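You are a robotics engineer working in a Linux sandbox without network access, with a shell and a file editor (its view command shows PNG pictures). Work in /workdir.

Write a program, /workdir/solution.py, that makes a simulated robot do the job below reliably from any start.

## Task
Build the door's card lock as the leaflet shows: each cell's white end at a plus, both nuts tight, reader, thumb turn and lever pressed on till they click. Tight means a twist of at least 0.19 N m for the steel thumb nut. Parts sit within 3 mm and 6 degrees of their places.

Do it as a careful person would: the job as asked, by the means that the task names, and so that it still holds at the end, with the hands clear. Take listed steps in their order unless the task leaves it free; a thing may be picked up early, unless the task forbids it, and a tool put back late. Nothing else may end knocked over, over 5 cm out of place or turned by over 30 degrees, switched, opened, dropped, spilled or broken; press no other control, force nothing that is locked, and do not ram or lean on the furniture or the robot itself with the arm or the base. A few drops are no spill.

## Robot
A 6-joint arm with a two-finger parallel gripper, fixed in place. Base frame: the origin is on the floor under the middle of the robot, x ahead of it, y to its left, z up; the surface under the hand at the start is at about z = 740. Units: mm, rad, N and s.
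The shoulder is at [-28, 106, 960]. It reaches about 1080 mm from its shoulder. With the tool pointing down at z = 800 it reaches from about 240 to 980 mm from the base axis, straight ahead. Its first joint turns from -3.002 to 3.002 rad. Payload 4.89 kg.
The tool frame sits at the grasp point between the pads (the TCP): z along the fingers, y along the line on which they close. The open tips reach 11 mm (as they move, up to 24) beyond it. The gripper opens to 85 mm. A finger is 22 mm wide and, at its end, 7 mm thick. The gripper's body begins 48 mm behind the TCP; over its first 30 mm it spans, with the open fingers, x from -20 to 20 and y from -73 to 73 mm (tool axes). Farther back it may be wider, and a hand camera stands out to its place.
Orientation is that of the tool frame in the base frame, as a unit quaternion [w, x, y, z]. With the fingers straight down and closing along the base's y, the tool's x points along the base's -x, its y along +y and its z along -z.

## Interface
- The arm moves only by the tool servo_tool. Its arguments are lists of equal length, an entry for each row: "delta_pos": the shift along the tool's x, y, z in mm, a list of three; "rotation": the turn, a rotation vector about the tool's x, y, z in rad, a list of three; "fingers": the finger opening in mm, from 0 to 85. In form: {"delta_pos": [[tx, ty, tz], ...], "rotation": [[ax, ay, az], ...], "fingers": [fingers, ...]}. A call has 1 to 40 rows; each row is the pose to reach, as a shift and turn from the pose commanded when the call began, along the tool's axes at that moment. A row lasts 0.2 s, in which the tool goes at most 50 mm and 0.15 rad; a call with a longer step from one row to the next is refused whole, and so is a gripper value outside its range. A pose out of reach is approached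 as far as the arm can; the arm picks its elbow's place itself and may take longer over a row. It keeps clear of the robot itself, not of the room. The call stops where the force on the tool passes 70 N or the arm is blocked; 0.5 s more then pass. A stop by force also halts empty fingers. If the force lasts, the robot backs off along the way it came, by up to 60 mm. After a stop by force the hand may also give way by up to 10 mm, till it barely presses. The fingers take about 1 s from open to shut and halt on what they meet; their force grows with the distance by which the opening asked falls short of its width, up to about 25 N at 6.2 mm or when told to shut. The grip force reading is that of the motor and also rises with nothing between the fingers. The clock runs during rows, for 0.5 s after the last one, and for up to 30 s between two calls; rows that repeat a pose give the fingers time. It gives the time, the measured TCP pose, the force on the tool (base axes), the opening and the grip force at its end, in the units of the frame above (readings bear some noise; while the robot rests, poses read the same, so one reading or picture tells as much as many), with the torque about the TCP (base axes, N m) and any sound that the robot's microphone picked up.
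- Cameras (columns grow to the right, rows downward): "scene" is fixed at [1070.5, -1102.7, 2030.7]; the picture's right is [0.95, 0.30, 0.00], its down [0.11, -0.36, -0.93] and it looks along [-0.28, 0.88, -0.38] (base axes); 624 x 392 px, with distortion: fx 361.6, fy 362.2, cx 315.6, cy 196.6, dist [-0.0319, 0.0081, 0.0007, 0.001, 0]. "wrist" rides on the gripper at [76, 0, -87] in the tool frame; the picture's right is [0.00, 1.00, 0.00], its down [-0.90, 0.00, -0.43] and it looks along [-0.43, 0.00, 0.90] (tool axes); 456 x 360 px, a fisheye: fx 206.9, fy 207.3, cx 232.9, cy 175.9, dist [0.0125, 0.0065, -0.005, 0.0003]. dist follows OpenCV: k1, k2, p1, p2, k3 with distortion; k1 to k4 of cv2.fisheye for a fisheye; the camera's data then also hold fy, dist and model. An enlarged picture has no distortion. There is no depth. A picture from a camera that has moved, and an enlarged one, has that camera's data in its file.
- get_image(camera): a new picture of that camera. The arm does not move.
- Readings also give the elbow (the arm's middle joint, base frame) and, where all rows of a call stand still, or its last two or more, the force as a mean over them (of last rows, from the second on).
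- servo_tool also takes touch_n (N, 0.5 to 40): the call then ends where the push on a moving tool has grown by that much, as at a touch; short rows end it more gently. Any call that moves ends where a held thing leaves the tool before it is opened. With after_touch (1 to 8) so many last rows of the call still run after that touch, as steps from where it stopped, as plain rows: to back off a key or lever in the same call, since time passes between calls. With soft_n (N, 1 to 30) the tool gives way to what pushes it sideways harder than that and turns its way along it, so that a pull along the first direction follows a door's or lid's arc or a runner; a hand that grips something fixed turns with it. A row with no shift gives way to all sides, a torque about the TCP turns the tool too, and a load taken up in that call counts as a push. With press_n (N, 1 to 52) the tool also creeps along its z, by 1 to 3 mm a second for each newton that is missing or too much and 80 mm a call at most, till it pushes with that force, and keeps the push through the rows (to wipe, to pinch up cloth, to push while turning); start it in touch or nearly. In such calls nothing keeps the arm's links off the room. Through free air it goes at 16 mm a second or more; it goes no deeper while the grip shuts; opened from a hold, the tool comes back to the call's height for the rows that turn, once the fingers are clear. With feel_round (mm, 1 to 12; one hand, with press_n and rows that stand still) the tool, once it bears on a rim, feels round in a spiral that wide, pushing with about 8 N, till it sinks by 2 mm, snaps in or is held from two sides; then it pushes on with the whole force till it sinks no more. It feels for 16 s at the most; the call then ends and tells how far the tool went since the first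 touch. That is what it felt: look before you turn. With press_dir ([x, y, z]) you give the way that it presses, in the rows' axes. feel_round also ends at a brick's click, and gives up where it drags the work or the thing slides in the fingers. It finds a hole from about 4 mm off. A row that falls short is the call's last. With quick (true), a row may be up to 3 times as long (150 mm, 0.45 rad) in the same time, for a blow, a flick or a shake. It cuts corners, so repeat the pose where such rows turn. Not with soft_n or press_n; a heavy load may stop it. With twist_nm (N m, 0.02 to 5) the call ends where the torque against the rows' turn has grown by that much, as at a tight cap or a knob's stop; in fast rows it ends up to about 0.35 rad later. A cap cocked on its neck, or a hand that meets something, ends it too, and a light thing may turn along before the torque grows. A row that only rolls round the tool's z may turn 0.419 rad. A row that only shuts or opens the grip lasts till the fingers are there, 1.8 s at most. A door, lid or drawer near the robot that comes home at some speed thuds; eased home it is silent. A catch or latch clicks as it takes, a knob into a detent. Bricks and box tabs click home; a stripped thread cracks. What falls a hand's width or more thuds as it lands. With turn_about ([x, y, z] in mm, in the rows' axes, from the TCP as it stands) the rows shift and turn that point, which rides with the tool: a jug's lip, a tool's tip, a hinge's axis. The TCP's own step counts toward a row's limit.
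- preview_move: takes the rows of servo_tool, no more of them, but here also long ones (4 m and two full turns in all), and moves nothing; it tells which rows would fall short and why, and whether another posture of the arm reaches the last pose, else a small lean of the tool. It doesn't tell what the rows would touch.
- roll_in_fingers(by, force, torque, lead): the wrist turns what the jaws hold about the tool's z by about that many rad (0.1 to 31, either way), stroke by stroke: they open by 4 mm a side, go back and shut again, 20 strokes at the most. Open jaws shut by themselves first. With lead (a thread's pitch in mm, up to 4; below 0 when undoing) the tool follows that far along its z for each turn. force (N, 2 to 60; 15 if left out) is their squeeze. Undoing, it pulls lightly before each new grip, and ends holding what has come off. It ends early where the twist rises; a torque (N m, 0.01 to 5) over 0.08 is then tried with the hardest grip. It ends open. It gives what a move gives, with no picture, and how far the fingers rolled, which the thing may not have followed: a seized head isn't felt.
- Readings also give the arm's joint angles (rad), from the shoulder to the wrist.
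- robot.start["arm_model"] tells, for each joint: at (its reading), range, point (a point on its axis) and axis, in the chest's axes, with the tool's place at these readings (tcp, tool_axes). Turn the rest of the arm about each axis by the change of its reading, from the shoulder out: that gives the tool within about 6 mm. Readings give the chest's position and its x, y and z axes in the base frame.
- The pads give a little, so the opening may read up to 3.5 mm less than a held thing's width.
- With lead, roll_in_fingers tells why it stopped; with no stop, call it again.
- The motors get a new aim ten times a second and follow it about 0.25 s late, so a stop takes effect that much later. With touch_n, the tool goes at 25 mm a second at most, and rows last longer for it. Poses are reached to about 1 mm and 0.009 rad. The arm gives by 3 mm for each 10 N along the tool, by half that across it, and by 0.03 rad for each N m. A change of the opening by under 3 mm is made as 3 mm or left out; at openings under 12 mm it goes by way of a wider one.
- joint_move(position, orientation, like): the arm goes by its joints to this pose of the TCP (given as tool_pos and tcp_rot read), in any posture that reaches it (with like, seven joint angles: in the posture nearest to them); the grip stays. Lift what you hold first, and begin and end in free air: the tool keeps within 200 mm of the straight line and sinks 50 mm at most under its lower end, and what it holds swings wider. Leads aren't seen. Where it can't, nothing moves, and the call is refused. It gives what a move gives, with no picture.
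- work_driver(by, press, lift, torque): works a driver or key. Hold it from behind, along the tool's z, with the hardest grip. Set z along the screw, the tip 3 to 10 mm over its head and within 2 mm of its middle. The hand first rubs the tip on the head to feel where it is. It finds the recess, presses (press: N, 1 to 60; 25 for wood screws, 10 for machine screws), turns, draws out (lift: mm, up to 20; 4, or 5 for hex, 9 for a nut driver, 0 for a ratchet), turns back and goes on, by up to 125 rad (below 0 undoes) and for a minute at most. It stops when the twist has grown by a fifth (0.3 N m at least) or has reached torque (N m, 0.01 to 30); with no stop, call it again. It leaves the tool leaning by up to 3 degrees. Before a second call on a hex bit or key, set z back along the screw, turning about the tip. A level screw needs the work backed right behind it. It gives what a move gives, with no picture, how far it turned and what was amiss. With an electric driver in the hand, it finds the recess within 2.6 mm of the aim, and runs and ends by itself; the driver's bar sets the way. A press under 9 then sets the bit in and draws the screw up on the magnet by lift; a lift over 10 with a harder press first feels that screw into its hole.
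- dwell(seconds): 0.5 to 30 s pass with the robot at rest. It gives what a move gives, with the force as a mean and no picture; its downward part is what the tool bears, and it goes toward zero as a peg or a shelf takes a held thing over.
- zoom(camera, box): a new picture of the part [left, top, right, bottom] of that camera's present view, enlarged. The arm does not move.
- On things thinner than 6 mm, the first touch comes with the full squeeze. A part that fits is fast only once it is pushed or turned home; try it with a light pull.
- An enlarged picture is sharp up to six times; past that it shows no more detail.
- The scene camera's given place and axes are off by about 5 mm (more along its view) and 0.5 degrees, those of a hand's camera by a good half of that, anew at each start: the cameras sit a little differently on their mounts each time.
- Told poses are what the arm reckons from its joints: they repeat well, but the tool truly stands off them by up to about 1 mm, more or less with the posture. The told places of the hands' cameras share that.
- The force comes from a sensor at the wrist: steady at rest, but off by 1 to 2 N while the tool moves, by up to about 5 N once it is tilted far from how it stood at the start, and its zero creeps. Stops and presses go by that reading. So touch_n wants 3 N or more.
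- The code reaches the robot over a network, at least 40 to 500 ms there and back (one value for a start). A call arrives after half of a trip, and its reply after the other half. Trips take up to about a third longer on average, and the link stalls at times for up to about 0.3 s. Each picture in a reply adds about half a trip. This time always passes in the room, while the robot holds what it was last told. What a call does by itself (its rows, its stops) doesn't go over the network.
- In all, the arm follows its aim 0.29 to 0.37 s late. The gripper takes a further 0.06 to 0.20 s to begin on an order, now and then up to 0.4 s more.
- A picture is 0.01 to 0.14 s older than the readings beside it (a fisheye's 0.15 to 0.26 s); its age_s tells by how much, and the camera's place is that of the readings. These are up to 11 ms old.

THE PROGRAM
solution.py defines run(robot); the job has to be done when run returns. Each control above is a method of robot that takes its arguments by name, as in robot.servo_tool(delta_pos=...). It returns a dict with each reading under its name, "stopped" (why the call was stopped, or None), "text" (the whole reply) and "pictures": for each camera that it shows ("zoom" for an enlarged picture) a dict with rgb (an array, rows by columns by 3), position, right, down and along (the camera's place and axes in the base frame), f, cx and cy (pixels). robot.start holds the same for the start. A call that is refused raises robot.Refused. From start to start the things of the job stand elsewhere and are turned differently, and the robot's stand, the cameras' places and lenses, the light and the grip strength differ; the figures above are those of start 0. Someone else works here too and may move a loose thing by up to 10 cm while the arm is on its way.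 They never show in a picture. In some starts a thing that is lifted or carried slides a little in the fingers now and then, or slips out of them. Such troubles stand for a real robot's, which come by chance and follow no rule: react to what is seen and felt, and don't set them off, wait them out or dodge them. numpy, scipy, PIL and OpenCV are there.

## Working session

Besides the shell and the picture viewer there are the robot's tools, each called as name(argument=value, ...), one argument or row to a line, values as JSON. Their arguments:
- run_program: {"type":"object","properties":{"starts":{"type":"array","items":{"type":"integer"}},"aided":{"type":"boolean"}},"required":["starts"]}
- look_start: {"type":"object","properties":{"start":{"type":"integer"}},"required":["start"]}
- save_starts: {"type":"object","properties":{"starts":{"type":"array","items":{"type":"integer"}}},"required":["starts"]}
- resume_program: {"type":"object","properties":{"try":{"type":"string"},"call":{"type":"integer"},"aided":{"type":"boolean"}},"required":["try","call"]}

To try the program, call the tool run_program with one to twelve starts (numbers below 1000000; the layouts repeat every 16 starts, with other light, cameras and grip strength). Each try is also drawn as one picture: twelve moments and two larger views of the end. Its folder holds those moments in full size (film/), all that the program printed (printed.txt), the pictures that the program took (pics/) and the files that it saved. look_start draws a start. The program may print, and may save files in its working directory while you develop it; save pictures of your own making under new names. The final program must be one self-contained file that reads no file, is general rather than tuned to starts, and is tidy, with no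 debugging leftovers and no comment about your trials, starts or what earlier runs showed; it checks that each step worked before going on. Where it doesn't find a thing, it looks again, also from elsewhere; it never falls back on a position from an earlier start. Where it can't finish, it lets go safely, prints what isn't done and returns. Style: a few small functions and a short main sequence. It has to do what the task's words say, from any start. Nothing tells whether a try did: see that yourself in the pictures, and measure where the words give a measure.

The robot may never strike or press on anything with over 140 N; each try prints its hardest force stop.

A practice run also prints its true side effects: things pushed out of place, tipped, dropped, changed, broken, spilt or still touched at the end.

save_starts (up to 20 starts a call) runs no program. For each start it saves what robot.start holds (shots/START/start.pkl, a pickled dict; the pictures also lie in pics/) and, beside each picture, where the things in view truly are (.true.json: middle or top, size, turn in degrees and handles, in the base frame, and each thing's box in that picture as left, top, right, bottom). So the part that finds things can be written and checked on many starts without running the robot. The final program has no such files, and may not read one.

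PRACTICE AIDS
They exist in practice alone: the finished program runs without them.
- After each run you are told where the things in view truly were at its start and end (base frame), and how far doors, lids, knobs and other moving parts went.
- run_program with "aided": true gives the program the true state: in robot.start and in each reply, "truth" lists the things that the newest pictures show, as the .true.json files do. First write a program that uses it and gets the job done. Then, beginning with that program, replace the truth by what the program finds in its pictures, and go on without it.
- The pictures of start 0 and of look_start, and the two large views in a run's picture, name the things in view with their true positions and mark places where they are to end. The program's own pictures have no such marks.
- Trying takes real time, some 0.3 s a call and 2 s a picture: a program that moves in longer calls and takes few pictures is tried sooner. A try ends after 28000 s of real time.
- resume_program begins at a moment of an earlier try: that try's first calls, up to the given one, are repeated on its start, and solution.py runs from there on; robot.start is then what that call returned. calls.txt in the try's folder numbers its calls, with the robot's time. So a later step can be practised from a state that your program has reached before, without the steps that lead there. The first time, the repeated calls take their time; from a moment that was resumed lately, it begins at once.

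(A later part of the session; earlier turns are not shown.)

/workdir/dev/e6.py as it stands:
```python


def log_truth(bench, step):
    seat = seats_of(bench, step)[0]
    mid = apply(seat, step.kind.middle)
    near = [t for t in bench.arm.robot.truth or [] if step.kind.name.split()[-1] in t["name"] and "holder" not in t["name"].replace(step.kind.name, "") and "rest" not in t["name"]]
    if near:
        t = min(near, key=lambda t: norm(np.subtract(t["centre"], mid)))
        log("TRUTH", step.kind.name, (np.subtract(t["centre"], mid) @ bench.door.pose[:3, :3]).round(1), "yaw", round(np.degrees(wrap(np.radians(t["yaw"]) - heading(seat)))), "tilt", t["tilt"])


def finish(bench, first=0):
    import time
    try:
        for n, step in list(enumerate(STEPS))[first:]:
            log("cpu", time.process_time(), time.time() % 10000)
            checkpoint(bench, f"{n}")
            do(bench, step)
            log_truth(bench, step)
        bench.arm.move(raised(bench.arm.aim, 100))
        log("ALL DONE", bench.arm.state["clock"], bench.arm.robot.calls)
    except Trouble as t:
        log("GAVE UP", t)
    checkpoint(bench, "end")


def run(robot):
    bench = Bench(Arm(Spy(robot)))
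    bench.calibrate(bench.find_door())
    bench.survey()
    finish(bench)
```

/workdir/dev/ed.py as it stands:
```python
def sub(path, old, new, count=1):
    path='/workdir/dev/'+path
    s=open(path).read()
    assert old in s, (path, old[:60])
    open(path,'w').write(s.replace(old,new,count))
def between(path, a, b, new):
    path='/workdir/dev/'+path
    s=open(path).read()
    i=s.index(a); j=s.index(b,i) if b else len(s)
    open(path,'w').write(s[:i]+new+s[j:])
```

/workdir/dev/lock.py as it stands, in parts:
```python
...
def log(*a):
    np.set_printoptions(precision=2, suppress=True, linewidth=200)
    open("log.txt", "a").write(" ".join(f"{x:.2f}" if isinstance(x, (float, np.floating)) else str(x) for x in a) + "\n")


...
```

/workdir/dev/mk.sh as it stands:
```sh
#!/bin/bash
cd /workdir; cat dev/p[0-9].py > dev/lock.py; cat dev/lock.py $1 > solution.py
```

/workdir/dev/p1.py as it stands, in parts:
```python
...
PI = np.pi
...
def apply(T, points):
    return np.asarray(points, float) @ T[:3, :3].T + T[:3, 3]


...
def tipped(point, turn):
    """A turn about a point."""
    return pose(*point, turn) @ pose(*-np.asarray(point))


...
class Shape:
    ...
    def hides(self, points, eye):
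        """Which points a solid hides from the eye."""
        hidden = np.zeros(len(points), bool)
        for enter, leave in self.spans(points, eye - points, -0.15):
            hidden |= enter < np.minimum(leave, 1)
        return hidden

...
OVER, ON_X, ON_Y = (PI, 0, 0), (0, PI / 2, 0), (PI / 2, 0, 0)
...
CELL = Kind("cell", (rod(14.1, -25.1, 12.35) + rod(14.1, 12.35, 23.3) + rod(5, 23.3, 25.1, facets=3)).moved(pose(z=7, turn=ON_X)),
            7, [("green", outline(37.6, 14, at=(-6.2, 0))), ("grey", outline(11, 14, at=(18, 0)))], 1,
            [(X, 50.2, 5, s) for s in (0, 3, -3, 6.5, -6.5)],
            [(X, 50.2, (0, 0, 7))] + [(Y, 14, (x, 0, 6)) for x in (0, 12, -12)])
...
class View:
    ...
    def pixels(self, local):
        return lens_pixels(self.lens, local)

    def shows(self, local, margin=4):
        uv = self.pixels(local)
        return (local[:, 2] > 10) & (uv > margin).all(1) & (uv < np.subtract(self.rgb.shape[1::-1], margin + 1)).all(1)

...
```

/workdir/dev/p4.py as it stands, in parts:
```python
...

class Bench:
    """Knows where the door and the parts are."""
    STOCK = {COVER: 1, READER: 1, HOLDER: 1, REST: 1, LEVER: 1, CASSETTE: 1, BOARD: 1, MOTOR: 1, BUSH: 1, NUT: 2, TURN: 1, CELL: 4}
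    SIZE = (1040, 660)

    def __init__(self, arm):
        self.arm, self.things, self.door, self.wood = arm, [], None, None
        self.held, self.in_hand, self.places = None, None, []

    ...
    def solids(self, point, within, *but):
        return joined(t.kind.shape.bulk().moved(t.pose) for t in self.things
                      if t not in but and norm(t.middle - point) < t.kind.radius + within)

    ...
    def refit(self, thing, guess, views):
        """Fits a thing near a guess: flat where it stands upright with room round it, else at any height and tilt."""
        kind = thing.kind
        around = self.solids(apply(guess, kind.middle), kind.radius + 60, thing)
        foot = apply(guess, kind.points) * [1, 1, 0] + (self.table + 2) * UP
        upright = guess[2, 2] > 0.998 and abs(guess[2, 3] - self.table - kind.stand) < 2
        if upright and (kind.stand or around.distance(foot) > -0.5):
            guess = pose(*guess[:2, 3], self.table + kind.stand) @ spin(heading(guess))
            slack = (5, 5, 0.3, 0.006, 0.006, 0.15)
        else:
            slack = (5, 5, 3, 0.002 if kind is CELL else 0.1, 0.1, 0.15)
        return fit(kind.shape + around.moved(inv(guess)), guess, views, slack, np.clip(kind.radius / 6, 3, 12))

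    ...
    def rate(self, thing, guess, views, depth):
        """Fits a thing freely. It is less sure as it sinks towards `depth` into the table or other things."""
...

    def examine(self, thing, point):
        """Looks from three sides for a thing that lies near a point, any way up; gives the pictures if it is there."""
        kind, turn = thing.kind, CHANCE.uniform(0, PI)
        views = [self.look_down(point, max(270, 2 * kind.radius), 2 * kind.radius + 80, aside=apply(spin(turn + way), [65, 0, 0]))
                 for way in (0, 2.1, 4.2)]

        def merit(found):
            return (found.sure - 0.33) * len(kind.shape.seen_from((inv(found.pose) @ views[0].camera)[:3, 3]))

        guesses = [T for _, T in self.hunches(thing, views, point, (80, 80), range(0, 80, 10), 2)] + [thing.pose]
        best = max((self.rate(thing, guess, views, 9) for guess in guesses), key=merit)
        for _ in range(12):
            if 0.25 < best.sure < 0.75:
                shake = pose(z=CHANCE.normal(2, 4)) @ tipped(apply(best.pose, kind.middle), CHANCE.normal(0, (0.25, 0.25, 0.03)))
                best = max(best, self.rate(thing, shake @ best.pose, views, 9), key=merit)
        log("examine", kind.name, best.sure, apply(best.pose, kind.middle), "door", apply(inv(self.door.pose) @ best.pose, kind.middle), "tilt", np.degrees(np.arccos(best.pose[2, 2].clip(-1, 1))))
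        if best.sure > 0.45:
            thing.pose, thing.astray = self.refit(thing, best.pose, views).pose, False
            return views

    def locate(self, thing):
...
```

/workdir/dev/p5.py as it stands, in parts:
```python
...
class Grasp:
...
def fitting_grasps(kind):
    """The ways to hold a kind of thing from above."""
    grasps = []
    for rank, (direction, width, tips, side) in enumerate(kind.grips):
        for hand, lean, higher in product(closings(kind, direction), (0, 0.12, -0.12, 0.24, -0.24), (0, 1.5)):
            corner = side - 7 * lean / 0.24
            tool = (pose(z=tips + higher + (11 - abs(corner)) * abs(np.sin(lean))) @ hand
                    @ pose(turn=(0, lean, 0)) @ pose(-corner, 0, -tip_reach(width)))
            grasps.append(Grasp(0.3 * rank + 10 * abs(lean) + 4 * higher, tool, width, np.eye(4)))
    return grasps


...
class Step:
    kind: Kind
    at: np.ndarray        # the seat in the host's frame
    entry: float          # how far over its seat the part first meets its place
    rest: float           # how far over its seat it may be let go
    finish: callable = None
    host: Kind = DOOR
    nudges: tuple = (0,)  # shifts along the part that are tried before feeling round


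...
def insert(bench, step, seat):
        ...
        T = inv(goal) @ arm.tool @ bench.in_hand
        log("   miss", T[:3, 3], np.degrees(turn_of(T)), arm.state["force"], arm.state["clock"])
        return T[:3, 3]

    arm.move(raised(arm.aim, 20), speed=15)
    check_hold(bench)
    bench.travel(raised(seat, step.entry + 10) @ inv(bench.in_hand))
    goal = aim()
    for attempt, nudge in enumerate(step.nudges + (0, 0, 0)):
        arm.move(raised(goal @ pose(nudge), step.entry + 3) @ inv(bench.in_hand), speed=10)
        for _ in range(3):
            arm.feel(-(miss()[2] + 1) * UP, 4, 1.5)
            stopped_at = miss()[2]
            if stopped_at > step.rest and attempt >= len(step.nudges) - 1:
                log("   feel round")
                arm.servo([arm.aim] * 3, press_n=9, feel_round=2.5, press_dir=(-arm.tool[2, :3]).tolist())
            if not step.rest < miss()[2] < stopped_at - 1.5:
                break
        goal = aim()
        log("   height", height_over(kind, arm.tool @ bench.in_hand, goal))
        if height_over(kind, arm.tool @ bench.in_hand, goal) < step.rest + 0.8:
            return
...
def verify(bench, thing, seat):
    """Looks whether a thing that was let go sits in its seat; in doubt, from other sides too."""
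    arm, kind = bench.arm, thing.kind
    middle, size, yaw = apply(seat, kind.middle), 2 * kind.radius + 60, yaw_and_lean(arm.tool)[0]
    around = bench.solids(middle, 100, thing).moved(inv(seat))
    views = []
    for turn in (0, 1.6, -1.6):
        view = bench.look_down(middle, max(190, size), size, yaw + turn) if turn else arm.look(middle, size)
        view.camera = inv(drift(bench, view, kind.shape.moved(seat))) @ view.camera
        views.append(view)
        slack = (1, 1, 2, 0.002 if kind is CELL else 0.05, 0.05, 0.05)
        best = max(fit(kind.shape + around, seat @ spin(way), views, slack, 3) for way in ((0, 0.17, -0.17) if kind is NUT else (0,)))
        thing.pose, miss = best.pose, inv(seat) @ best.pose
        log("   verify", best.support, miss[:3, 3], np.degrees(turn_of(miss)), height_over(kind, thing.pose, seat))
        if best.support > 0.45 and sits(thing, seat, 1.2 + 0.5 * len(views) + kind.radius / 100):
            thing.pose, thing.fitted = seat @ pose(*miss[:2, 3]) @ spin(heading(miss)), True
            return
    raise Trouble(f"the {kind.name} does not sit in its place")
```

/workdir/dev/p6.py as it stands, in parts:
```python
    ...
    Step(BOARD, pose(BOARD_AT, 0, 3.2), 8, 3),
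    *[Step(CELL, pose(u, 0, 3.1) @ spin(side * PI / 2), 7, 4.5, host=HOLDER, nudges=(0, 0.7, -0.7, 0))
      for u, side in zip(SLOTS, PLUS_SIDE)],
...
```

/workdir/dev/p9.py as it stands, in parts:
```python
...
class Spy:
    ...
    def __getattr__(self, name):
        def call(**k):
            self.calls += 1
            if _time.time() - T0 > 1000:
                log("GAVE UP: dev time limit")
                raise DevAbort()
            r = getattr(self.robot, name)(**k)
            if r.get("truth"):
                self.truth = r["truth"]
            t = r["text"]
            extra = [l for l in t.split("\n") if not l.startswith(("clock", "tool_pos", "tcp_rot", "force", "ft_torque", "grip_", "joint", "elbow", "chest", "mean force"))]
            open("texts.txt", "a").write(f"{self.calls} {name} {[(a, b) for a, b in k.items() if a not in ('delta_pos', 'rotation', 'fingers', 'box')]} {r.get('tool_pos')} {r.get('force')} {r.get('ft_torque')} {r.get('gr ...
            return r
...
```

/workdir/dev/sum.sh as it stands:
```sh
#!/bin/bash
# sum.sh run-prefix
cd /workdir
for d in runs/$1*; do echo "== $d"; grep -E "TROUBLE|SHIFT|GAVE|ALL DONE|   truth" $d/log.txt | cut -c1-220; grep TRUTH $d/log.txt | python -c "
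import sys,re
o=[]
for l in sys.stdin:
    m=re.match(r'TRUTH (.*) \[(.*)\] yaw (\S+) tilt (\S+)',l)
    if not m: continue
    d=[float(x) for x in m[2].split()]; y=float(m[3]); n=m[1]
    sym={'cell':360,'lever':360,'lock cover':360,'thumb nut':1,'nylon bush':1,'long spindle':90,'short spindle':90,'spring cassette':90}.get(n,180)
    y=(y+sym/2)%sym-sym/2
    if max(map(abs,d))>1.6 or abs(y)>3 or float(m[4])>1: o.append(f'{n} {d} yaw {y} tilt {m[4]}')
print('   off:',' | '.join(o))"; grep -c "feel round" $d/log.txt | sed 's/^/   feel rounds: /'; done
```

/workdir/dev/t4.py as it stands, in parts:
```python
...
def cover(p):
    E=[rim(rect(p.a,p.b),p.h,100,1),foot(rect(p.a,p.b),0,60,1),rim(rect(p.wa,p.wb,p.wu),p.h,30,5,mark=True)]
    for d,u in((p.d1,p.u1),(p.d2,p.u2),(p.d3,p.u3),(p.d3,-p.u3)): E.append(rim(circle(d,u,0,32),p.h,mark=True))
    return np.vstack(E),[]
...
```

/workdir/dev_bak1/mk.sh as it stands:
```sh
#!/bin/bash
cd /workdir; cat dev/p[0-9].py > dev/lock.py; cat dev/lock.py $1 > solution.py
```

```bash
cd /workdir; dev/sum.sh 029
```

```text
== runs/029_start0
TROUBLE the clutch motor is not where it was call 83
   truth [([185.0, -181.0, -40.0], -11, 0)]
SHIFT cell [-261.09 -168.57  -50.09]
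TROUBLE stopped in row 13: the held thing left the tool; the commanded pose is now the measured one call 227
   truth [([-101.0, -0.0, 3.0], -90, 9), ([-120.0, -2.0, 3.0], 90, 7), ([-254.0, 34.0, -34.0], 107, 50), ([-204.0, 8.0, -40.0], 156, 7)]
SHIFT cell [-261.09 -168.57  -50.09]
TROUBLE stopped in row 14: the held thing left the tool; the commanded pose is now the measured one call 328
   truth [([-221.0, -66.0, -43.0], 4, 0), ([-78.0, -125.0, -43.0], 64, 0)]
GAVE UP: dev time limit
   off: cell [-0.8, -1.5, -0.4] yaw 0.0 tilt 6 | cell [-0.4, -0.2, -0.4] yaw 0.0 tilt 9 | cell [0.7, -1.0, -0.4] yaw 0.0 tilt 47 | cell [-0.3, -1.0, -0.4] yaw 0.0 tilt 63
   feel rounds: 1
== runs/029_start1
SHIFT spring cassette [ 359.84 -269.79  -50.12]
SHIFT cell [-189.87 -168.09  -49.92]
SHIFT cell [-127.09 -196.1   -49.94]
TROUBLE stopped in row 8: the held thing left the tool; the commanded pose is now the measured one call 326
   truth [([-145.0, -1.0, 26.0], 205, 0), ([11.0, -137.0, -43.0], -79, 0)]
GAVE UP: dev time limit
   off: cell [1.3, -1.2, -0.1] yaw 0.0 tilt 8 | cell [1.3, -1.2, -0.1] yaw 0.0 tilt 8 | cell [1.3, -1.2, -0.1] yaw 0.0 tilt 27 | cell [1.3, -1.2, -0.1] yaw 0.0 tilt 27
   feel rounds: 1
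== runs/029_start4
SHIFT cell [-254.17 -113.97  -49.94]
TROUBLE there is no way to take the cell call 234
   truth [([-84.0, -0.0, 3.0], 90, 27), ([-226.0, -31.0, -39.0], 201, 9), ([-120.0, -0.0, 3.0], 89, 9)]
TROUBLE the cell does not go into its place call 288
   truth [([-102.0, -1.0, 3.0], -90, 9), ([-84.0, -1.0, 3.0], 89, 24), ([-65.0, -2.0, 10.0], -91, 9), ([-120.0, -1.0, 3.0], 89, 9)]
GAVE UP: dev time limit
   off: cell [-0.7, -0.2, 0.1] yaw -1.0 tilt 5 | cell [-1.0, 0.5, 0.1] yaw 0.0 tilt 8 | cell [-1.3, -0.2, 0.1] yaw 0.0 tilt 27 | cell [-0.9, -0.2, 0.1] yaw 0.0 tilt 9
   feel rounds: 6
== runs/029_start5
TROUBLE the clutch motor is not where it was call 85
   truth [([191.0, -177.0, -40.0], 109, 0)]
SHIFT clutch motor [ 193.21 -182.06  -50.01]
SHIFT clutch motor [ 193.21 -182.06  -50.01]
SHIFT spring cassette [ 226.13 -172.09  -50.  ]
SHIFT cell holder [ 140.06 -121.11  -50.01]
SHIFT cell [-174.83 -133.97  -50.11]
GAVE UP: dev time limit
   off: spring cassette [-0.5, 2.3, 0.3] yaw 0.0 tilt 0 | cell [-0.8, 0.6, -0.0] yaw 0.0 tilt 9 | cell [-1.1, 1.3, -0.0] yaw 0.0 tilt 9 | cell [-0.0, 0.5, -0.0] yaw 0.0 tilt 9 | cell [-1.1, 0.5, -0.0] yaw 1.0 tilt 12
   feel rounds: 0
```

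```bash
cd /workdir && sed -i 's/if _time.time() - T0 > 1000:/if _time.process_time() > 1800 or self.calls > 900:/' dev/p9.py; grep -v resid runs/029_start4/log.txt | sed -n '/CHECKPOINT 8 /,$p' | cut -c1-170 | grep -v "drift\|hold"; echo; grep -v resid runs/029_start5/log.txt | sed -n '/CHECKPOINT 2 /,/CHECKPOINT 3 /p' | cut -c1-170 | grep -v "drift\|hold\|miss"; grep cpu runs/029_start5/log.txt | tr '\n' ' '
```

```text
CHECKPOINT 8 call 196
inspect cell 0.61 0.70 [ 0.07 -0.83  0.04]
   again 0.61 0.70 [ 0.07 -0.83  0.04]
SHIFT cell [-254.17 -113.97  -49.94]
grasp [12.76  0.   19.49] width 50.20 lean 0.65 then 0.65 rest 0.00 cost 2.36 open 59
pregrasp cell 0.86 [0.16 0.71 0.29] z 0.31 tilt 0.06
   grip 50.40 50.20 [-0.7, -1.1, 2.5] [-0.41 -0.08 -0.26]
examine cell 0.72 [413.58 645.01 745.89] door [-254.41 -116.51  -43.65] tilt 1.50
grasp [ 0.    0.   25.94] width 50.20 lean 0.00 then 0.00 rest 0.00 cost 0.00 open 59
pregrasp cell 0.92 [ 0.25 -0.11  0.47] z 0.16 tilt 0.07
   grip 50.40 50.20 [0.1, 0.5, 0.7] [-0.51 -0.45 -0.11]
   miss [ 0.15  0.13 10.59] [-0.06 -0.06  0.19] [0.3, 0.3, 0.1] 603.40
   miss [0.08 0.2  2.39] [-0.06 -0.06  0.19] [0.3, 0.5, 1.0] 605.90
   miss [0.08 0.2  2.39] [-0.06 -0.06  0.19] [0.3, 0.5, 1.0] 605.90
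   height 2.49
   verify 0.76 [ 0.25 -0.29 -1.14] [ 0.    0.38 -0.48] -0.98
TRUTH cell [-1.3 -0.2  0.1] yaw 0 tilt 27
cpu 129.75 4089.05
CHECKPOINT 9 call 232
inspect cell 0.72 0.79 [-1.24  0.23 -0.57]
TROUBLE there is no way to take the cell call 234
CHECKPOINT trouble234 call 234
   truth [([-84.0, -0.0, 3.0], 90, 27), ([-226.0, -31.0, -39.0], 201, 9), ([-120.0, -0.0, 3.0], 89, 9)]
examine cell 0.73 [494.29 684.68 750.82] door [-225.38  -31.39  -38.71] tilt 0.91
grasp [ 6.5   0.   25.94] width 50.20 lean 0.01 then 0.00 rest 0.00 cost 0.90 open 59
pregrasp cell 0.81 [ 0.35  0.16 -0.54] z 3.63 tilt 0.53
   grip 50.40 50.20 [0.1, -0.1, 0.7] [-0.14 -0.02 -0.03]
   miss [-0.04  0.18  9.8 ] [0.09 0.29 0.2 ] [0.3, 0.4, 0.4] 677.60
   miss [-0.1   0.25  7.  ] [0.09 0.29 0.09] [0.4, 0.5, 0.5] 679.30
   miss [-0.1   0.25  7.  ] [0.09 0.29 0.09] [0.4, 0.5, 0.5] 679.30
   height 7.60
   miss [ 0.06 -0.01  7.43] [ 0.08  0.37 -0.33] [0.4, 0.5, 0.5] 679.30
   miss [ 0.31 -0.16 10.39] [-0.26 -0.02  0.28] [0.4, 0.8, -0.5] 682.40
   miss [ 0.32 -0.18  7.42] [-0.   -0.04  0.28] [0.2, 0.5, 0.7] 684.00
   miss [ 0.32 -0.18  7.42] [-0.   -0.04  0.28] [0.2, 0.5, 0.7] 684.00
   height 7.39
   miss [0.12 0.17 7.33] [0.04 0.13 0.22] [0.2, 0.5, 0.7] 684.00
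   miss [-1.27 -0.02  9.72] [-0.07  0.08  0.22] [0.0, 0.3, -0.7] 687.10
   miss [-1.13  0.12  7.42] [-0.07  0.08  0.22] [-0.1, 0.5, 0.2] 688.60
   miss [-1.13  0.12  7.42] [-0.07  0.08  0.22] [-0.1, 0.5, 0.2] 688.60
   height 7.36
   miss [-0.83 -0.29  7.3 ] [-0.04  0.13  0.17] [-0.1, 0.5, 0.2] 688.60
   miss [-0.76 -0.22  9.8 ] [-0.04  0.13  0.17] [0.3, 0.4, -0.4] 691.60
   miss [-0.12  0.55  7.2 ] [-0.04  0.13  0.17] [0.3, 0.6, 0.5] 693.30
   feel round
   miss [0.95 3.48 5.54] [-0.62  0.63  0.64] [-0.6, 2.5, 6.1] 710.60
   miss [0.95 3.48 5.54] [-0.62  0.63  0.64] [-0.6, 2.5, 6.1] 710.60
   miss [1.47 3.48 5.52] [-0.77  0.69  0.13] [0.3, 3.4, 0.4] 711.90
   feel round
   miss [-0.03  2.57  5.34] [-0.61  0.88  1.51] [-2.0, 0.0, 9.1] 729.20
   height 6.56
   miss [-0.51  2.64  6.05] [-0.58  1.01  1.43] [-2.0, 0.0, 9.1] 729.20
   miss [0.18 1.94 8.77] [ 0.41 -0.45 -0.31] [3.3, -0.7, -0.5] 732.40
   miss [0.23 2.3  6.89] [ 0.58 -0.25 -0.2 ] [3.1, -1.1, 0.9] 733.80
   feel round
   miss [-0.86  2.02  5.78] [-1.32  0.44 -0.93] [-4.2, -10.2, 8.2] 751.10
   height 6.04
   miss [-0.61  2.57  5.66] [-1.27  0.53 -1.01] [-4.2, -10.2, 8.2] 751.10
   miss [-0.95  0.91 10.03] [ 0.22 -0.08  0.13] [1.7, -7.2, 1.4] 754.30
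   miss [-1.4   0.79  8.9 ] [-0.04 -0.07  0.23] [1.0, -4.4, 2.0] 755.60
   feel round
   miss [ 0.32 -0.9   6.84] [-0.53  1.1   1.21] [1.5, -4.7, 8.2] 772.90
   miss [ 0.32 -0.9   6.84] [-0.53  1.1   1.21] [1.5, -4.7, 8.2] 772.90
   miss [ 0.16 -0.93  6.87] [-0.28  1.08  1.47] [3.6, -1.3, 1.0] 774.00
   feel round
   miss [-0.75 -0.33  6.81] [-1.8   0.56  1.61] [-4.4, 4.5, 3.7] 791.30
   height 7.17
   miss [-0.55 -1.39  6.7 ] [-1.76  0.56  1.66] [-4.4, 4.5, 3.7] 791.30
   miss [0.42 0.95 9.9 ] [ 0.04 -0.18 -0.43] [-1.4, 4.1, 0.7] 794.80
   miss [0.49 0.88 7.6 ] [ 0.04 -0.18 -0.43] [-2.2, 2.8, 1.3] 796.40
   feel round
   miss [1.75 0.38 6.89] [ 0.04  1.31 -0.43] [6.3, 7.5, 6.5] 813.70
   height 7.84
   miss [0.78 1.38 7.21] [ 0.07  1.43 -0.58] [6.3, 7.5, 6.5] 813.70
TROUBLE the cell does not go into its place call 288
CHECKPOINT trouble288 call 288
   truth [([-102.0, -1.0, 3.0], -90, 9), ([-84.0, -1.0, 3.0], 89, 24), ([-65.0, -2.0, 10.0], -91, 9), ([-120.0, -1.0, 3.0], 89, 9)]
examine cell 0.69 [386.24 657.1  745.82] door [-282.29 -127.29  -43.72] tilt 0.83
grasp [ 0.   -0.   25.94] width 50.20 lean 0.00 then 0.00 rest 0.00 cost 0.00 open 59
pregrasp cell 0.73 [-0.12  0.14  0.3 ] z -0.04 tilt 0.09
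   grip 50.40 50.20 [-0.3, 0.2, 0.5] [ 0.2  -0.27 -0.3 ]
   miss [-0.32  0.25  9.98] [-0.03  0.12 -0.2 ] [0.0, 0.5, 0.2] 909.70
   miss [-0.32  0.01  6.58] [-0.09 -0.03 -0.2 ] [-0.1, 0.6, 0.4] 911.40
   miss [-0.32  0.01  6.58] [-0.09 -0.03 -0.2 ] [-0.1, 0.6, 0.4] 911.40
   height 6.71
   miss [-0.2   0.12  6.6 ] [-0.01  0.25 -0.05] [-0.1, 0.6, 0.4] 911.40
   miss [ 0.53 -0.25  9.9 ] [-0.04 -0.26 -0.05] [0.0, 0.6, -0.1] 914.60
   miss [ 0.09 -0.24  2.3 ] [ 0.12 -0.06 -0.05] [-0.1, 0.3, 1.4] 917.00
   miss [ 0.09 -0.24  2.3 ] [ 0.12 -0.06 -0.05] [-0.1, 0.3, 1.4] 917.00
   height 2.52
   verify 0.84 [ 0.12 -0.07 -0.39] [0.   1.27 0.88] 0.17
TRUTH cell [-0.9 -0.2  0.1] yaw 0 tilt 9
cpu 188.15 4557.57
CHECKPOINT 10 call 326
GAVE UP: dev time limit

CHECKPOINT 2 call 81
inspect clutch motor 0.99 1.00 [ 0.18 -0.37  0.12]
grasp [ 0.    0.   31.64] width 40 lean 0.00 then 0.00 rest 0.00 cost 0.00 open 49
pregrasp clutch motor 0.03 [-0.    0.    0.03] z 0.15 tilt 0.03
TROUBLE the clutch motor is not where it was call 85
CHECKPOINT trouble85 call 85
   truth [([191.0, -177.0, -40.0], 109, 0)]
examine clutch motor 0.96 [683.95 284.88 749.  ] door [ 191.53 -178.73  -40.71] tilt 177.98
SHIFT clutch motor [ 193.21 -182.06  -50.01]
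grasp [-5.64 -0.   17.3 ] width 24.00 lean 0.78 then 1.09 rest 1.27 cost 18.81 open 33
pregrasp clutch motor 0.85 [-0.04 -0.02  0.33] z 18.95 tilt 179.72
   grip 24.10 24.00 [-0.6, -1.2, 0.1] [0.57 0.1  0.38]
examine clutch motor 0.72 [682.74 254.76 759.9 ] door [ 211.98 -200.87  -29.81] tilt 90.10
SHIFT clutch motor [ 193.21 -182.06  -50.01]
grasp [-3.66 -0.   30.96] width 24.00 lean 0.53 then 0.95 rest 0.10 cost 2.36 open 33
pregrasp clutch motor 0.84 [0.01 0.11 0.01] z 19.78 tilt 90.70
   grip 24.10 24.00 [0.3, -0.4, 0.6] [0.1  0.58 0.21]
examine clutch motor 0.89 [682.2  281.34 750.02] door [ 192.8  -182.47  -39.69] tilt 0.06
grasp [ 0.    0.   31.64] width 40 lean 0.00 then 0.00 rest 0.00 cost 0.00 open 49
pregrasp clutch motor 0.85 [-0.    0.14 -0.17] z -0.05 tilt 0.08
   grip 40.00 40 [-0.1, 0.3, 0.2] [-0.06  0.2  -0.11]
   height -0.37
   verify 0.89 [-0.14  0.24  0.25] [-0.18 -0.14  0.17] 0.35
TRUTH clutch motor [-1.   1.5  0.1] yaw -180 tilt 0
cpu 143.99 3985.97
CHECKPOINT 3 call 146
cpu 65.20 3715.11 cpu 68.17 3748.79 cpu 73.44 3791.66 cpu 143.99 3985.97 cpu 159.08 4064.61 cpu 201.09 4194.17 cpu 208.21 4238.67 cpu 217.49 4287.33 cpu 236.26 4362.89 cpu 245.94 4417.14 cpu 264.69 4510.01 cpu 270.94 4555.75 
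```

```bash
cd /workdir/dev; python - <<'EOF'
from ed import *
sub('p1.py','[(X, 50.2, 5, s) for s in (0, 3, -3, 6.5, -6.5)],','[(X, 50.2, 5, s) for s in (0, 3, -3, 6.5, -6.5)] + [(X, 50.2, 7.8, 0)],')
sub('p5.py','grasps.append(Grasp(0.3 * rank + 10 * abs(lean) + 4 * higher, tool, width, np.eye(4)))','cost = 0.3 * rank + 10 * abs(lean) + 4 * (higher + max(0, tips - kind.grips[0][2]))\n            grasps.append(Grasp(cost, tool, width, np.eye(4)))')
sub('p4.py','''class Bench:''','''def white_end_ahead(T, views):
    """A cell's pose, turned round if need be so that its x points to the white end."""
    along, greener = np.array([(x, 0, 7) for x in (-21, -18, -15, 15, 18, 21)]), 0
    for view in views:
        local = apply(inv(view.camera) @ T, along)
        if view.shows(local).all() and not view.cover.hides(apply(T, along), view.camera[:3, 3]).any():
            red, green, _ = np.log(view.rgb[tuple(np.int32(view.pixels(local).round()).T[::-1])] + 12).T
            greener += (green - red) @ np.sign(along[:, 0])
    return T @ tipped(CELL.middle, (0, 0, PI)) if greener > 0.5 else T


class Bench:''')
sub('p4.py','''        kind = thing.kind
        around = self.solids(apply(guess, kind.middle), kind.radius + 60, thing)
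''','''        kind = thing.kind
        guess = white_end_ahead(guess, views) if kind is CELL else guess
        around = self.solids(apply(guess, kind.middle), kind.radius + 60, thing)
''')
sub('p4.py','    def examine(self, thing, point):','    def examine(self, thing, point, leeway=30):')
sub('p4.py','''        for _ in range(12):
            if 0.25''','''        for over in (OVER, (0, PI, 0), (0, 0, PI)):
            best = max(best, self.rate(thing, best.pose @ tipped(kind.middle, over), views, 9), key=merit)
        for _ in range(12):
            if 0.25''')
sub('p4.py','''            thing.pose, thing.astray = self.refit(thing, best.pose, views).pose, False
            return views
''','''            thing.pose, thing.astray = self.refit(thing, best.pose, views).pose, False
            return views if norm((thing.middle - point)[:2]) < leeway else self.examine(thing, thing.middle, 2 * leeway)
''')
sub('p5.py','''    nudges: tuple = (0,)  # shifts along the part that are tried before feeling round''','''    nudges: tuple = ()    # shifts along the part that are tried in turn, instead of feeling round''')
sub('p5.py','for attempt, nudge in enumerate(step.nudges + (0, 0, 0)):','for nudge in step.nudges or (0, 0, 0, 0):')
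sub('p5.py','if stopped_at > step.rest and attempt >= len(step.nudges) - 1:','if stopped_at > step.rest and not step.nudges:')
sub('p5.py','''        thing.pose, miss = best.pose, inv(seat) @ best.pose
''','''        thing.pose = white_end_ahead(best.pose, views) if kind is CELL else best.pose
        miss = inv(seat) @ thing.pose
''')
sub('p6.py','nudges=(0, 0.7, -0.7, 0))','nudges=(0, 0.7, -0.7, 0.3, 1.3, -0.3, -1.3, 1, 1.9, -1.9))')
EOF
bash mk.sh dev/e6.py; cat > t23.py <<'EOF'
import re,glob
P=[];B=[]
for f in sorted(glob.glob('/workdir/runs/02[389]*/log.txt')+glob.glob('/workdir/runs/03*/log.txt')):
    s=open(f).read()
    a=s.find('CHECKPOINT 6 '); z=s.find('CHECKPOINT 10 ')
    if a<0: continue
    out=[];last=None
    for l in s[a:z if z>0 else None].split('\n'):
        if l.startswith('   miss'): last=[float(x) for x in l.split('[')[1].split(']')[0].split()]; seq=locals().get('seq',[])+[last]
        if l.startswith('   height'):
            m=seq[-1] if len(seq)<4 else seq[-1]; out.append(f"{m[0]:+.1f}{'ok|' if m[2]<4.5 else 'X'}"); seq=[]
    print(f.split('/')[-2],' '.join(out))
EOF
python t23.py
```

```text
023_start0 +1.2ok| -0.9X -0.3ok|
023_start1 +0.2ok| +0.2ok| +0.4ok|
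023_start2 -0.1ok| +0.1ok| +0.2ok| -1.0X -0.1ok|
023_start3 +0.4ok| -0.7X +0.1ok| +0.5ok| +0.0ok|
028_start0 -0.1ok|
028_start1 -0.7ok| -0.1ok| -0.1ok| -0.1ok|
029_start0 -0.3ok| -0.1ok| -0.2ok| -0.7X +0.7ok|
029_start1 +0.1ok| -0.2ok| -0.1ok| +0.0ok|
029_start4 -0.1ok| -0.3ok| +0.1ok| -0.1X +0.3X -1.1X -0.0X -0.9X -0.8X +1.8X -0.3X +0.1ok|
029_start5 +0.3ok| +0.1ok| -1.1X +0.2ok| +0.6ok|
```

```bash
cd /workdir/dev; python - <<'EOF'
from ed import *
sub('p6.py','nudges=(0, 0.7, -0.7, 0.3, 1.3, -0.3, -1.3, 1, 1.9, -1.9))','nudges=(0.3, 1, -0.3, 0.6, 1.5, 0, -0.9, 2, -1.5))')
sub('sum.sh',"or float(m[4])>1:","or (float(m[4])>1 and n!='cell'):")
EOF
bash mk.sh dev/e6.py
```

```text
(no output)
```

run_program(
  starts=[6,8,9,10,11,12],
  aided=true,
)

```text
start 6: the program ran to its end; ended at 377 s after 115 calls; force stops 0; side effects: none; picture: runs/030_start6/film.png
truly, at the start (base frame, mm): long spindle middle [202.0, -752.0, 783.0], turned -122.0 degrees; short spindle middle [180.0, -789.0, 777.0], turned -122.0 degrees; spring cassette middle [109.0, -682.0, 746.0], turned -108.0 degrees; clutch motor middle [251.0, -844.0, 750.0], turned -125.0 degrees; circuit board middle [517.0, -186.0, 746.0], turned -123.0 degrees; cell holder middle [440.0, -297.0, 745.0], turned -176.0 degrees; green cell middle [537.0, -417.0, 751.0], turned -45.0 degrees; lock cover middle [204.0, -414.0, 754.0], turned -128.0 degrees; nylon bush middle [477.0, -375.0, 744.0], turned -54.0 degrees; steel thumb nut middle [368.0, -393.0, 747.0], turned -158.0 degrees; steel thumb nut middle [282.0, -482.0, 747.0], turned 86.0 degrees; card reader middle [-24.0, -619.0, 747.0], turned 36.0 degrees; thumb turn middle [228.0, -542.0, 754.0], turned 131.0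 degrees; lever handle middle [112.0, -801.0, 791.0], turned -122.0 degrees; spindle block middle [144.0, -769.0, 767.0], turned -122.0 degrees; body wash bottle middle [-46.0, -859.0, 804.0], turned -134.0 degrees
truly, at the end (base frame, mm): long spindle middle [331.0, -609.0, 797.0], turned -45.0 degrees; short spindle middle [164.0, -650.0, 743.0], turned -45.0 degrees; spring cassette middle [109.0, -682.0, 746.0], turned -108.0 degrees; clutch motor middle [251.0, -844.0, 750.0], turned -125.0 degrees; circuit board middle [517.0, -186.0, 746.0], turned -123.0 degrees; cell holder middle [440.0, -297.0, 745.0], turned -176.0 degrees; lock cover middle [204.0, -414.0, 754.0], turned -128.0 degrees; nylon bush middle [477.0, -375.0, 744.0], turned -54.0 degrees; steel thumb nut middle [282.0, -482.0, 747.0], turned 86.0 degrees; card reader middle [-24.0, -619.0, 747.0], turned 36.0 degrees; thumb turn middle [228.0, -542.0, 754.0], turned 131.0 degrees; lever handle middle [118.0, -788.0, 791.0], turned -111.0 degrees; spindle block middle [144.0, -750.0, 767.0], turned -111.0 degrees; body wash bottle middle [-46.0, -859.0, 804.0], turned -134.0 degrees; conditioner bottle middle [32.0, -951.0, 804.0], turned -127.0 degrees; leaflet middle [519.0, -717.0, 873.0], turned -135.0 degrees
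short spindle: the short spindle is not seen in the fingers
short spindle: the fingers met something beside the short spindle
short spindle: the short spindle is not in the fingers
short spindle: the short spindle is not in the fingers

start 8: the program ran to its end; ended at 2580 s after 665 calls; force stops 0; side effects: none; picture: runs/030_start8/film.png
truly, at the start (base frame, mm): spring cassette middle [475.0, 406.0, 746.0], turned 87.0 degrees; clutch motor middle [658.0, 288.0, 750.0], turned -111.0 degrees; circuit board middle [219.0, 520.0, 746.0], turned -169.0 degrees; cell holder middle [340.0, 590.0, 745.0], turned 58.0 degrees; green cell middle [555.0, 807.0, 747.0], turned 73.0 degrees; green cell middle [434.0, 658.0, 751.0], turned 48.0 degrees; green cell middle [462.0, 633.0, 751.0], turned 48.0 degrees; lock cover middle [394.0, 355.0, 754.0], turned 137.0 degrees; nylon bush middle [396.0, 473.0, 744.0], turned 1.0 degrees; steel thumb nut middle [419.0, 571.0, 747.0], turned -75.0 degrees; steel thumb nut middle [454.0, 495.0, 747.0], turned 162.0 degrees; card reader middle [686.0, 93.0, 747.0], turned -141.0 degrees; thumb turn middle [548.0, 349.0, 754.0], turned -119.0 degrees; lever handle middle [810.0, 206.0, 791.0], turned -30.0 degrees; zero button middle [131.0, 682.0, 751.0], turned -32.0 degrees; one button middle [92.0, 721.0, 751.0], turned -49.0 degrees
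truly, at the end (base frame, mm): lock cover middle [605.0, 477.0, 795.0], turned -45.0 degrees; nylon bush middle [644.0, 437.0, 813.0], turned -45.0 degrees; steel thumb nut middle [708.0, 374.0, 816.0], turned -106.0 degrees; card reader middle [540.0, 543.0, 813.0], turned 135.0 degrees; thumb turn middle [680.0, 402.0, 823.0], turned 135.0 degrees; lever handle middle [476.0, 324.0, 751.0], turned -45.0 degrees; spindle block middle [716.0, 252.0, 767.0], turned -45.0 degrees; cell rest middle [421.0, 670.0, 744.0], turned -42.0 degrees; leaflet middle [798.0, 565.0, 873.0], turned -50.0 degrees
lever: stopped in row 10: the held thing left the tool; the commanded pose is now the measured one
stopped in row 5: the held thing left the tool; the commanded pose is now the measured one
lever: the lever was not found
lever: the arm cannot get there
lever: the lever does not click
lever: the arm cannot get there
lever: the lever does not click

start 9: the program ran to its end; ended at 1260 s after 385 calls; force stops 0; side effects: none; picture: runs/030_start9/film.png
truly, at the start (base frame, mm): long spindle middle [891.0, 345.0, 783.0], turned -47.0 degrees; spring cassette middle [775.0, 223.0, 746.0], turned 112.0 degrees; clutch motor middle [930.0, 163.0, 750.0], turned 60.0 degrees; circuit board middle [302.0, 640.0, 746.0], turned -28.0 degrees; cell holder middle [432.0, 545.0, 745.0], turned 35.0 degrees; green cell middle [345.0, 709.0, 747.0], turned 112.0 degrees; green cell middle [537.0, 778.0, 747.0], turned 29.0 degrees; green cell middle [402.0, 658.0, 747.0], turned -25.0 degrees; green cell middle [459.0, 601.0, 747.0], turned 103.0 degrees; lock cover middle [498.0, 324.0, 754.0], turned -39.0 degrees; nylon bush middle [665.0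, 104.0, 744.0], turned -35.0 degrees; steel thumb nut middle [484.0, 460.0, 747.0], turned 121.0 degrees; steel thumb nut middle [610.0, 363.0, 747.0], turned 76.0 degrees; card reader middle [810.0, 127.0, 747.0], turned 77.0 degrees; thumb turn middle [693.0, 280.0, 754.0], turned 130.0 degrees; lever handle middle [915.0, 245.0, 791.0], turned -47.0 degrees
truly, at the end (base frame, mm): lock cover middle [676.0, 477.0, 795.0], turned -45.0 degrees; nylon bush middle [716.0, 438.0, 813.0], turned -83.0 degrees; steel thumb nut middle [572.0, 581.0, 816.0], turned 129.0 degrees; steel thumb nut middle [779.0, 374.0, 816.0], turned 112.0 degrees; card reader middle [610.0, 542.0, 813.0], turned -45.0 degrees; thumb turn middle [750.0, 402.0, 823.0], turned 135.0 degrees; lever handle middle [679.0, 402.0, 839.0], turned -45.0 degrees; leaflet middle [819.0, 631.0, 873.0], turned -46.0 degrees; spindle block middle [890.0, 286.0, 767.0], turned -46.0 degrees; cell rest middle [484.0, 682.0, 744.0], turned -45.0 degrees
cell: stopped in row 21: the held thing left the tool; the commanded pose is now the measured one

start 10: the program ran to its end; ended at 1820 s after 518 calls; force stops 1, the hardest at 73 N; side effects: none; picture: runs/030_start10/film.png
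truly, at the start (base frame, mm): long spindle middle [790.0, 430.0, 783.0], turned -35.0 degrees; spring cassette middle [594.0, 339.0, 746.0], turned -20.0 degrees; circuit board middle [205.0, 621.0, 746.0], turned -102.0 degrees; cell holder middle [231.0, 739.0, 745.0], turned 97.0 degrees; green cell middle [369.0, 678.0, 747.0], turned -101.0 degrees; green cell middle [422.0, 870.0, 747.0], turned -116.0 degrees; green cell middle [529.0, 901.0, 747.0], turned 145.0 degrees; green cell middle [502.0, 706.0, 747.0], turned 37.0 degrees; lock cover middle [368.0, 437.0, 754.0], turned 130.0 degrees; nylon bush middle [462.0, 464.0, 744.0], turned 52.0 degrees; steel thumb nut middle [360.0, 582.0, 747.0], turned 174.0 degrees; steel thumb nut middle [465.0, 544.0, 747.0], turned 98.0 degrees; card reader middle [697.0, 274.0, 747.0], turned -32.0 degrees; thumb turn middle [553.0, 427.0, 754.0], turned 48.0 degrees; lever handle middle [833.0, 337.0, 791.0], turned -35.0 degrees
truly, at the end (base frame, mm): lock cover middle [605.0, 548.0, 795.0], turned -45.0 degrees; nylon bush middle [644.0, 509.0, 813.0], turned 45.0 degrees; steel thumb nut middle [501.0, 651.0, 816.0], turned -129.0 degrees; steel thumb nut middle [708.0, 445.0, 816.0], turned 62.0 degrees; card reader middle [540.0, 613.0, 813.0], turned -45.0 degrees; thumb turn middle [680.0, 473.0, 823.0], turned -44.0 degrees; lever handle middle [608.0, 472.0, 839.0], turned -45.0 degrees; leaflet middle [752.0, 696.0, 873.0], turned -45.0 degrees; spindle block middle [723.0, 319.0, 767.0], turned -60.0 degrees; cell rest middle [414.0, 753.0, 744.0], turned -45.0 degrees
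cell holder: stopped in row 15: the held thing left the tool; the commanded pose is now the measured one
lever: stopped in row 9: the force on the tool passed its limit at 73 N (the readings are from after the stop); the commanded pose is now the measured one
lever: the fingers met something beside the lever
lever: the fingers met something beside the lever

start 11: the program ran to its end; ended at 1808 s after 496 calls; force stops 0; side effects: none; picture: runs/030_start11/film.png
truly, at the start (base frame, mm): long spindle middle [905.0, 332.0, 783.0], turned -40.0 degrees; spring cassette middle [713.0, 271.0, 746.0], turned -2.0 degrees; clutch motor middle [644.0, 139.0, 750.0], turned 61.0 degrees; circuit board middle [266.0, 623.0, 746.0], turned 1.0 degrees; cell holder middle [410.0, 559.0, 745.0], turned -48.0 degrees; green cell middle [417.0, 776.0, 747.0], turned -82.0 degrees; green cell middle [529.0, 744.0, 747.0], turned 139.0 degrees; green cell middle [506.0, 619.0, 751.0], turned 44.0 degrees; lock cover middle [530.0, 332.0, 754.0], turned -44.0 degrees; nylon bush middle [528.0, 228.0, 744.0], turned -7.0 degrees; steel thumb nut middle [538.0, 484.0, 747.0], turned -126.0 degrees; steel thumb nut middle [591.0, 403.0, 747.0], turned -71.0 degrees; card reader middle [776.0, 134.0, 747.0], turned 31.0 degrees; thumb turn middle [637.0, 335.0, 754.0], turned 97.0 degrees; lever handle middle [940.0, 235.0, 791.0], turned -40.0 degrees; zero button middle [202.0, 682.0, 751.0], turned -32.0 degrees
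truly, at the end (base frame, mm): lock cover middle [676.0, 476.0, 795.0], turned -45.0 degrees; nylon bush middle [715.0, 437.0, 813.0], turned -45.0 degrees; steel thumb nut middle [572.0, 581.0, 816.0], turned -165.0 degrees; steel thumb nut middle [779.0, 374.0, 816.0], turned -73.0 degrees; card reader middle [611.0, 541.0, 813.0], turned -45.0 degrees; thumb turn middle [750.0, 402.0, 823.0], turned 135.0 degrees; lever handle middle [679.0, 402.0, 839.0], turned -45.0 degrees; leaflet middle [827.0, 611.0, 873.0], turned -47.0 degrees; spindle block middle [892.0, 286.0, 767.0], turned -41.0 degrees; cell rest middle [467.0, 658.0, 744.0], turned -45.0 degrees
cell: stopped in row 25: the held thing left the tool; the commanded pose is now the measured one
cell: stopped in row 8: the held thing left the tool; the commanded pose is now the measured one
lever: the arm cannot get there
lever: the lever does not click
lever: the arm cannot get there

start 12: the program ran to its end; ended at 1626 s after 491 calls; force stops 0; side effects: none; picture: runs/030_start12/film.png
truly, at the start (base frame, mm): long spindle middle [902.0, 411.0, 783.0], turned -43.0 degrees; spring cassette middle [851.0, 245.0, 746.0], turned -51.0 degrees; clutch motor middle [769.0, 212.0, 750.0], turned 154.0 degrees; circuit board middle [369.0, 578.0, 746.0], turned 122.0 degrees; cell holder middle [298.0, 677.0, 745.0], turned 109.0 degrees; green cell middle [401.0, 845.0, 747.0], turned -61.0 degrees; green cell middle [471.0, 812.0, 747.0], turned -130.0 degrees; green cell middle [461.0, 706.0, 751.0], turned 45.0 degrees; green cell middle [521.0, 716.0, 749.0], turned 39.0 degrees; lock cover middle [536.0, 302.0, 754.0], turned -48.0 degrees; nylon bush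 middle [630.0, 341.0, 744.0], turned -82.0 degrees; steel thumb nut middle [510.0, 443.0, 747.0], turned -12.0 degrees; steel thumb nut middle [564.0, 386.0, 747.0], turned 169.0 degrees; card reader middle [701.0, 96.0, 747.0], turned -41.0 degrees; thumb turn middle [684.0, 287.0, 754.0], turned -87.0 degrees; lever handle middle [932.0, 313.0, 791.0], turned -43.0 degrees
truly, at the end (base frame, mm): green cell middle [294.0, 674.0, 747.0], turned -46.0 degrees; lock cover middle [640.0, 513.0, 795.0], turned -45.0 degrees; nylon bush middle [679.0, 474.0, 813.0], turned -120.0 degrees; steel thumb nut middle [743.0, 409.0, 816.0], turned 20.0 degrees; steel thumb nut middle [537.0, 616.0, 816.0], turned -166.0 degrees; card reader middle [575.0, 578.0, 813.0], turned -45.0 degrees; thumb turn middle [715.0, 438.0, 823.0], turned -45.0 degrees; lever handle middle [643.0, 437.0, 839.0], turned -45.0 degrees; leaflet middle [783.0, 662.0, 873.0], turned -44.0 degrees; spindle block middle [907.0, 351.0, 767.0], turned -43.0 degrees; cell rest middle [449.0, 718.0, 744.0], turned -45.0 degrees
cell: the cell does not go into its place
thumb turn: stopped in row 12: the held thing left the tool; the commanded pose is now the measured one
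lever: the arm cannot get there
lever: the lever does not click
```

```bash
cd /workdir; dev/sum.sh 030
```

```text
== runs/030_start10
TROUBLE stopped in row 15: the held thing left the tool; the commanded pose is now the measured one call 121
   truth [([-65.0, -84.0, -22.0], -7, 90)]
SHIFT cell holder [-328.56 -102.71  -50.01]
SHIFT cell holder [-297.96 -139.3   -50.02]
SHIFT cell [-258.62  -96.07  -50.01]
SHIFT cell [-258.13  -76.24  -50.01]
TROUBLE stopped in row 9: the force on the tool passed its limit at 73 N (the readings are from after the stop); the commanded pose is now the measured one call 464
   truth [([270.0, -8.0, 31.0], 0, 22)]
TROUBLE the fingers met something beside the lever call 480
   truth [([250.0, -173.0, -38.0], -9, 14)]
TROUBLE the fingers met something beside the lever call 492
   truth [([250.0, -173.0, -38.0], -9, 14)]
ALL DONE 1819.80 518
   off: 
   feel rounds: 0
== runs/030_start11
TROUBLE stopped in row 25: the held thing left the tool; the commanded pose is now the measured one call 217
   truth [([-101.0, 0.0, 3.0], -90, 9), ([-120.0, 0.0, 3.0], 89, 9), ([-84.0, 0.0, 3.0], 90, 132), ([-66.0, -83.0, -43.0], -90, 7)]
SHIFT cell [-242.42 -130.56  -49.95]
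TROUBLE stopped in row 8: the held thing left the tool; the commanded pose is now the measured one call 260
   truth [([-101.0, 0.0, 3.0], -90, 9), ([-120.0, 0.0, 3.0], 89, 9), ([-84.0, 0.0, 3.0], 90, 132), ([-205.0, -125.0, -43.0], -89, 48)]
TROUBLE the arm cannot get there call 428
   truth [([56.0, -51.0, 49.0], 0, 0)]
TROUBLE the lever does not click call 447
   truth [([56.0, -51.0, 49.0], 0, 0)]
TROUBLE the arm cannot get there call 475
   truth [([56.0, -51.0, 49.0], 0, 0)]
ALL DONE 1808.20 496
   off: 
   feel rounds: 2
== runs/030_start12
TROUBLE the cell does not go into its place call 244
   truth [([-102.0, 0.0, 7.0], -91, 5), ([-84.0, -0.0, 12.0], 89, 2), ([-119.0, 0.0, 3.0], 90, 9), ([-228.0, 60.0, -41.0], 84, 5)]
TROUBLE stopped in row 12: the held thing left the tool; the commanded pose is now the measured one call 394
   truth [([157.0, -114.0, -36.0], -26, 0)]
TROUBLE the arm cannot get there call 442
   truth []
TROUBLE the lever does not click call 461
   truth []
ALL DONE 1626.10 491
   off: 
   feel rounds: 3
== runs/030_start6
TROUBLE the short spindle is not seen in the fingers call 70
   truth [([57.0, -0.0, 7.0], 90, 0), ([106.0, 26.0, 43.0], 93, 76)]
SHIFT short spindle [213.92 -70.14 -49.97]
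TROUBLE the fingers met something beside the short spindle call 86
   truth [([57.0, -0.0, 7.0], 90, 0), ([198.0, -114.0, -47.0], 181, 90)]
SHIFT short spindle [ 330.39 -132.48  -49.96]
TROUBLE the short spindle is not in the fingers call 99
   truth [([57.0, -0.0, 7.0], 90, 0), ([212.0, -113.0, -47.0], 98, 90)]
SHIFT short spindle [ 132.43 -115.57  -49.98]
TROUBLE the short spindle is not in the fingers call 113
   truth [([57.0, -0.0, 7.0], 90, 0), ([204.0, -90.0, -47.0], 270, 90)]
GAVE UP the arm cannot get there
   off: 
   feel rounds: 0
== runs/030_start8
SHIFT cell [-256.99 -116.66  -49.93]
TROUBLE stopped in row 10: the held thing left the tool; the commanded pose is now the measured one call 379
   truth [([246.0, -88.0, 58.0], 2, 44)]
TROUBLE the lever was not found call 454
   truth [([258.0, -94.0, -19.0], -85, 90)]
SHIFT lever [ 104.87 -153.9   -50.04]
SHIFT lever [  -5.89 -182.5   -50.01]
SHIFT lever [-103.3  -192.34  -49.98]
SHIFT lever [-172.09 -191.6   -49.96]
SHIFT lever [-172.09 -191.6   -49.96]
SHIFT lever [-283.81 -117.35  -49.92]
TROUBLE the arm cannot get there call 597
   truth [([55.0, -51.0, 50.0], 0, 0)]
TROUBLE the lever does not click call 614
   truth [([55.0, -51.0, 50.0], 0, 0)]
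TROUBLE the arm cannot get there call 642
   truth [([55.0, -51.0, 50.0], 0, 0)]
TROUBLE the lever does not click call 659
   truth [([55.0, -51.0, 50.0], 0, 0)]
GAVE UP the lever could not be fitted
   off: 
   feel rounds: 1
== runs/030_start9
TROUBLE stopped in row 21: the held thing left the tool; the commanded pose is now the measured one call 184
   truth [([-175.0, -88.0, -43.0], -28, 17), ([-310.0, 115.0, -43.0], 74, 0), ([-321.0, -66.0, -43.0], 20, 0), ([-120.0, 0.0, 3.0], 90, 81)]
ALL DONE 1259.80 385
   off: 
   feel rounds: 3
```

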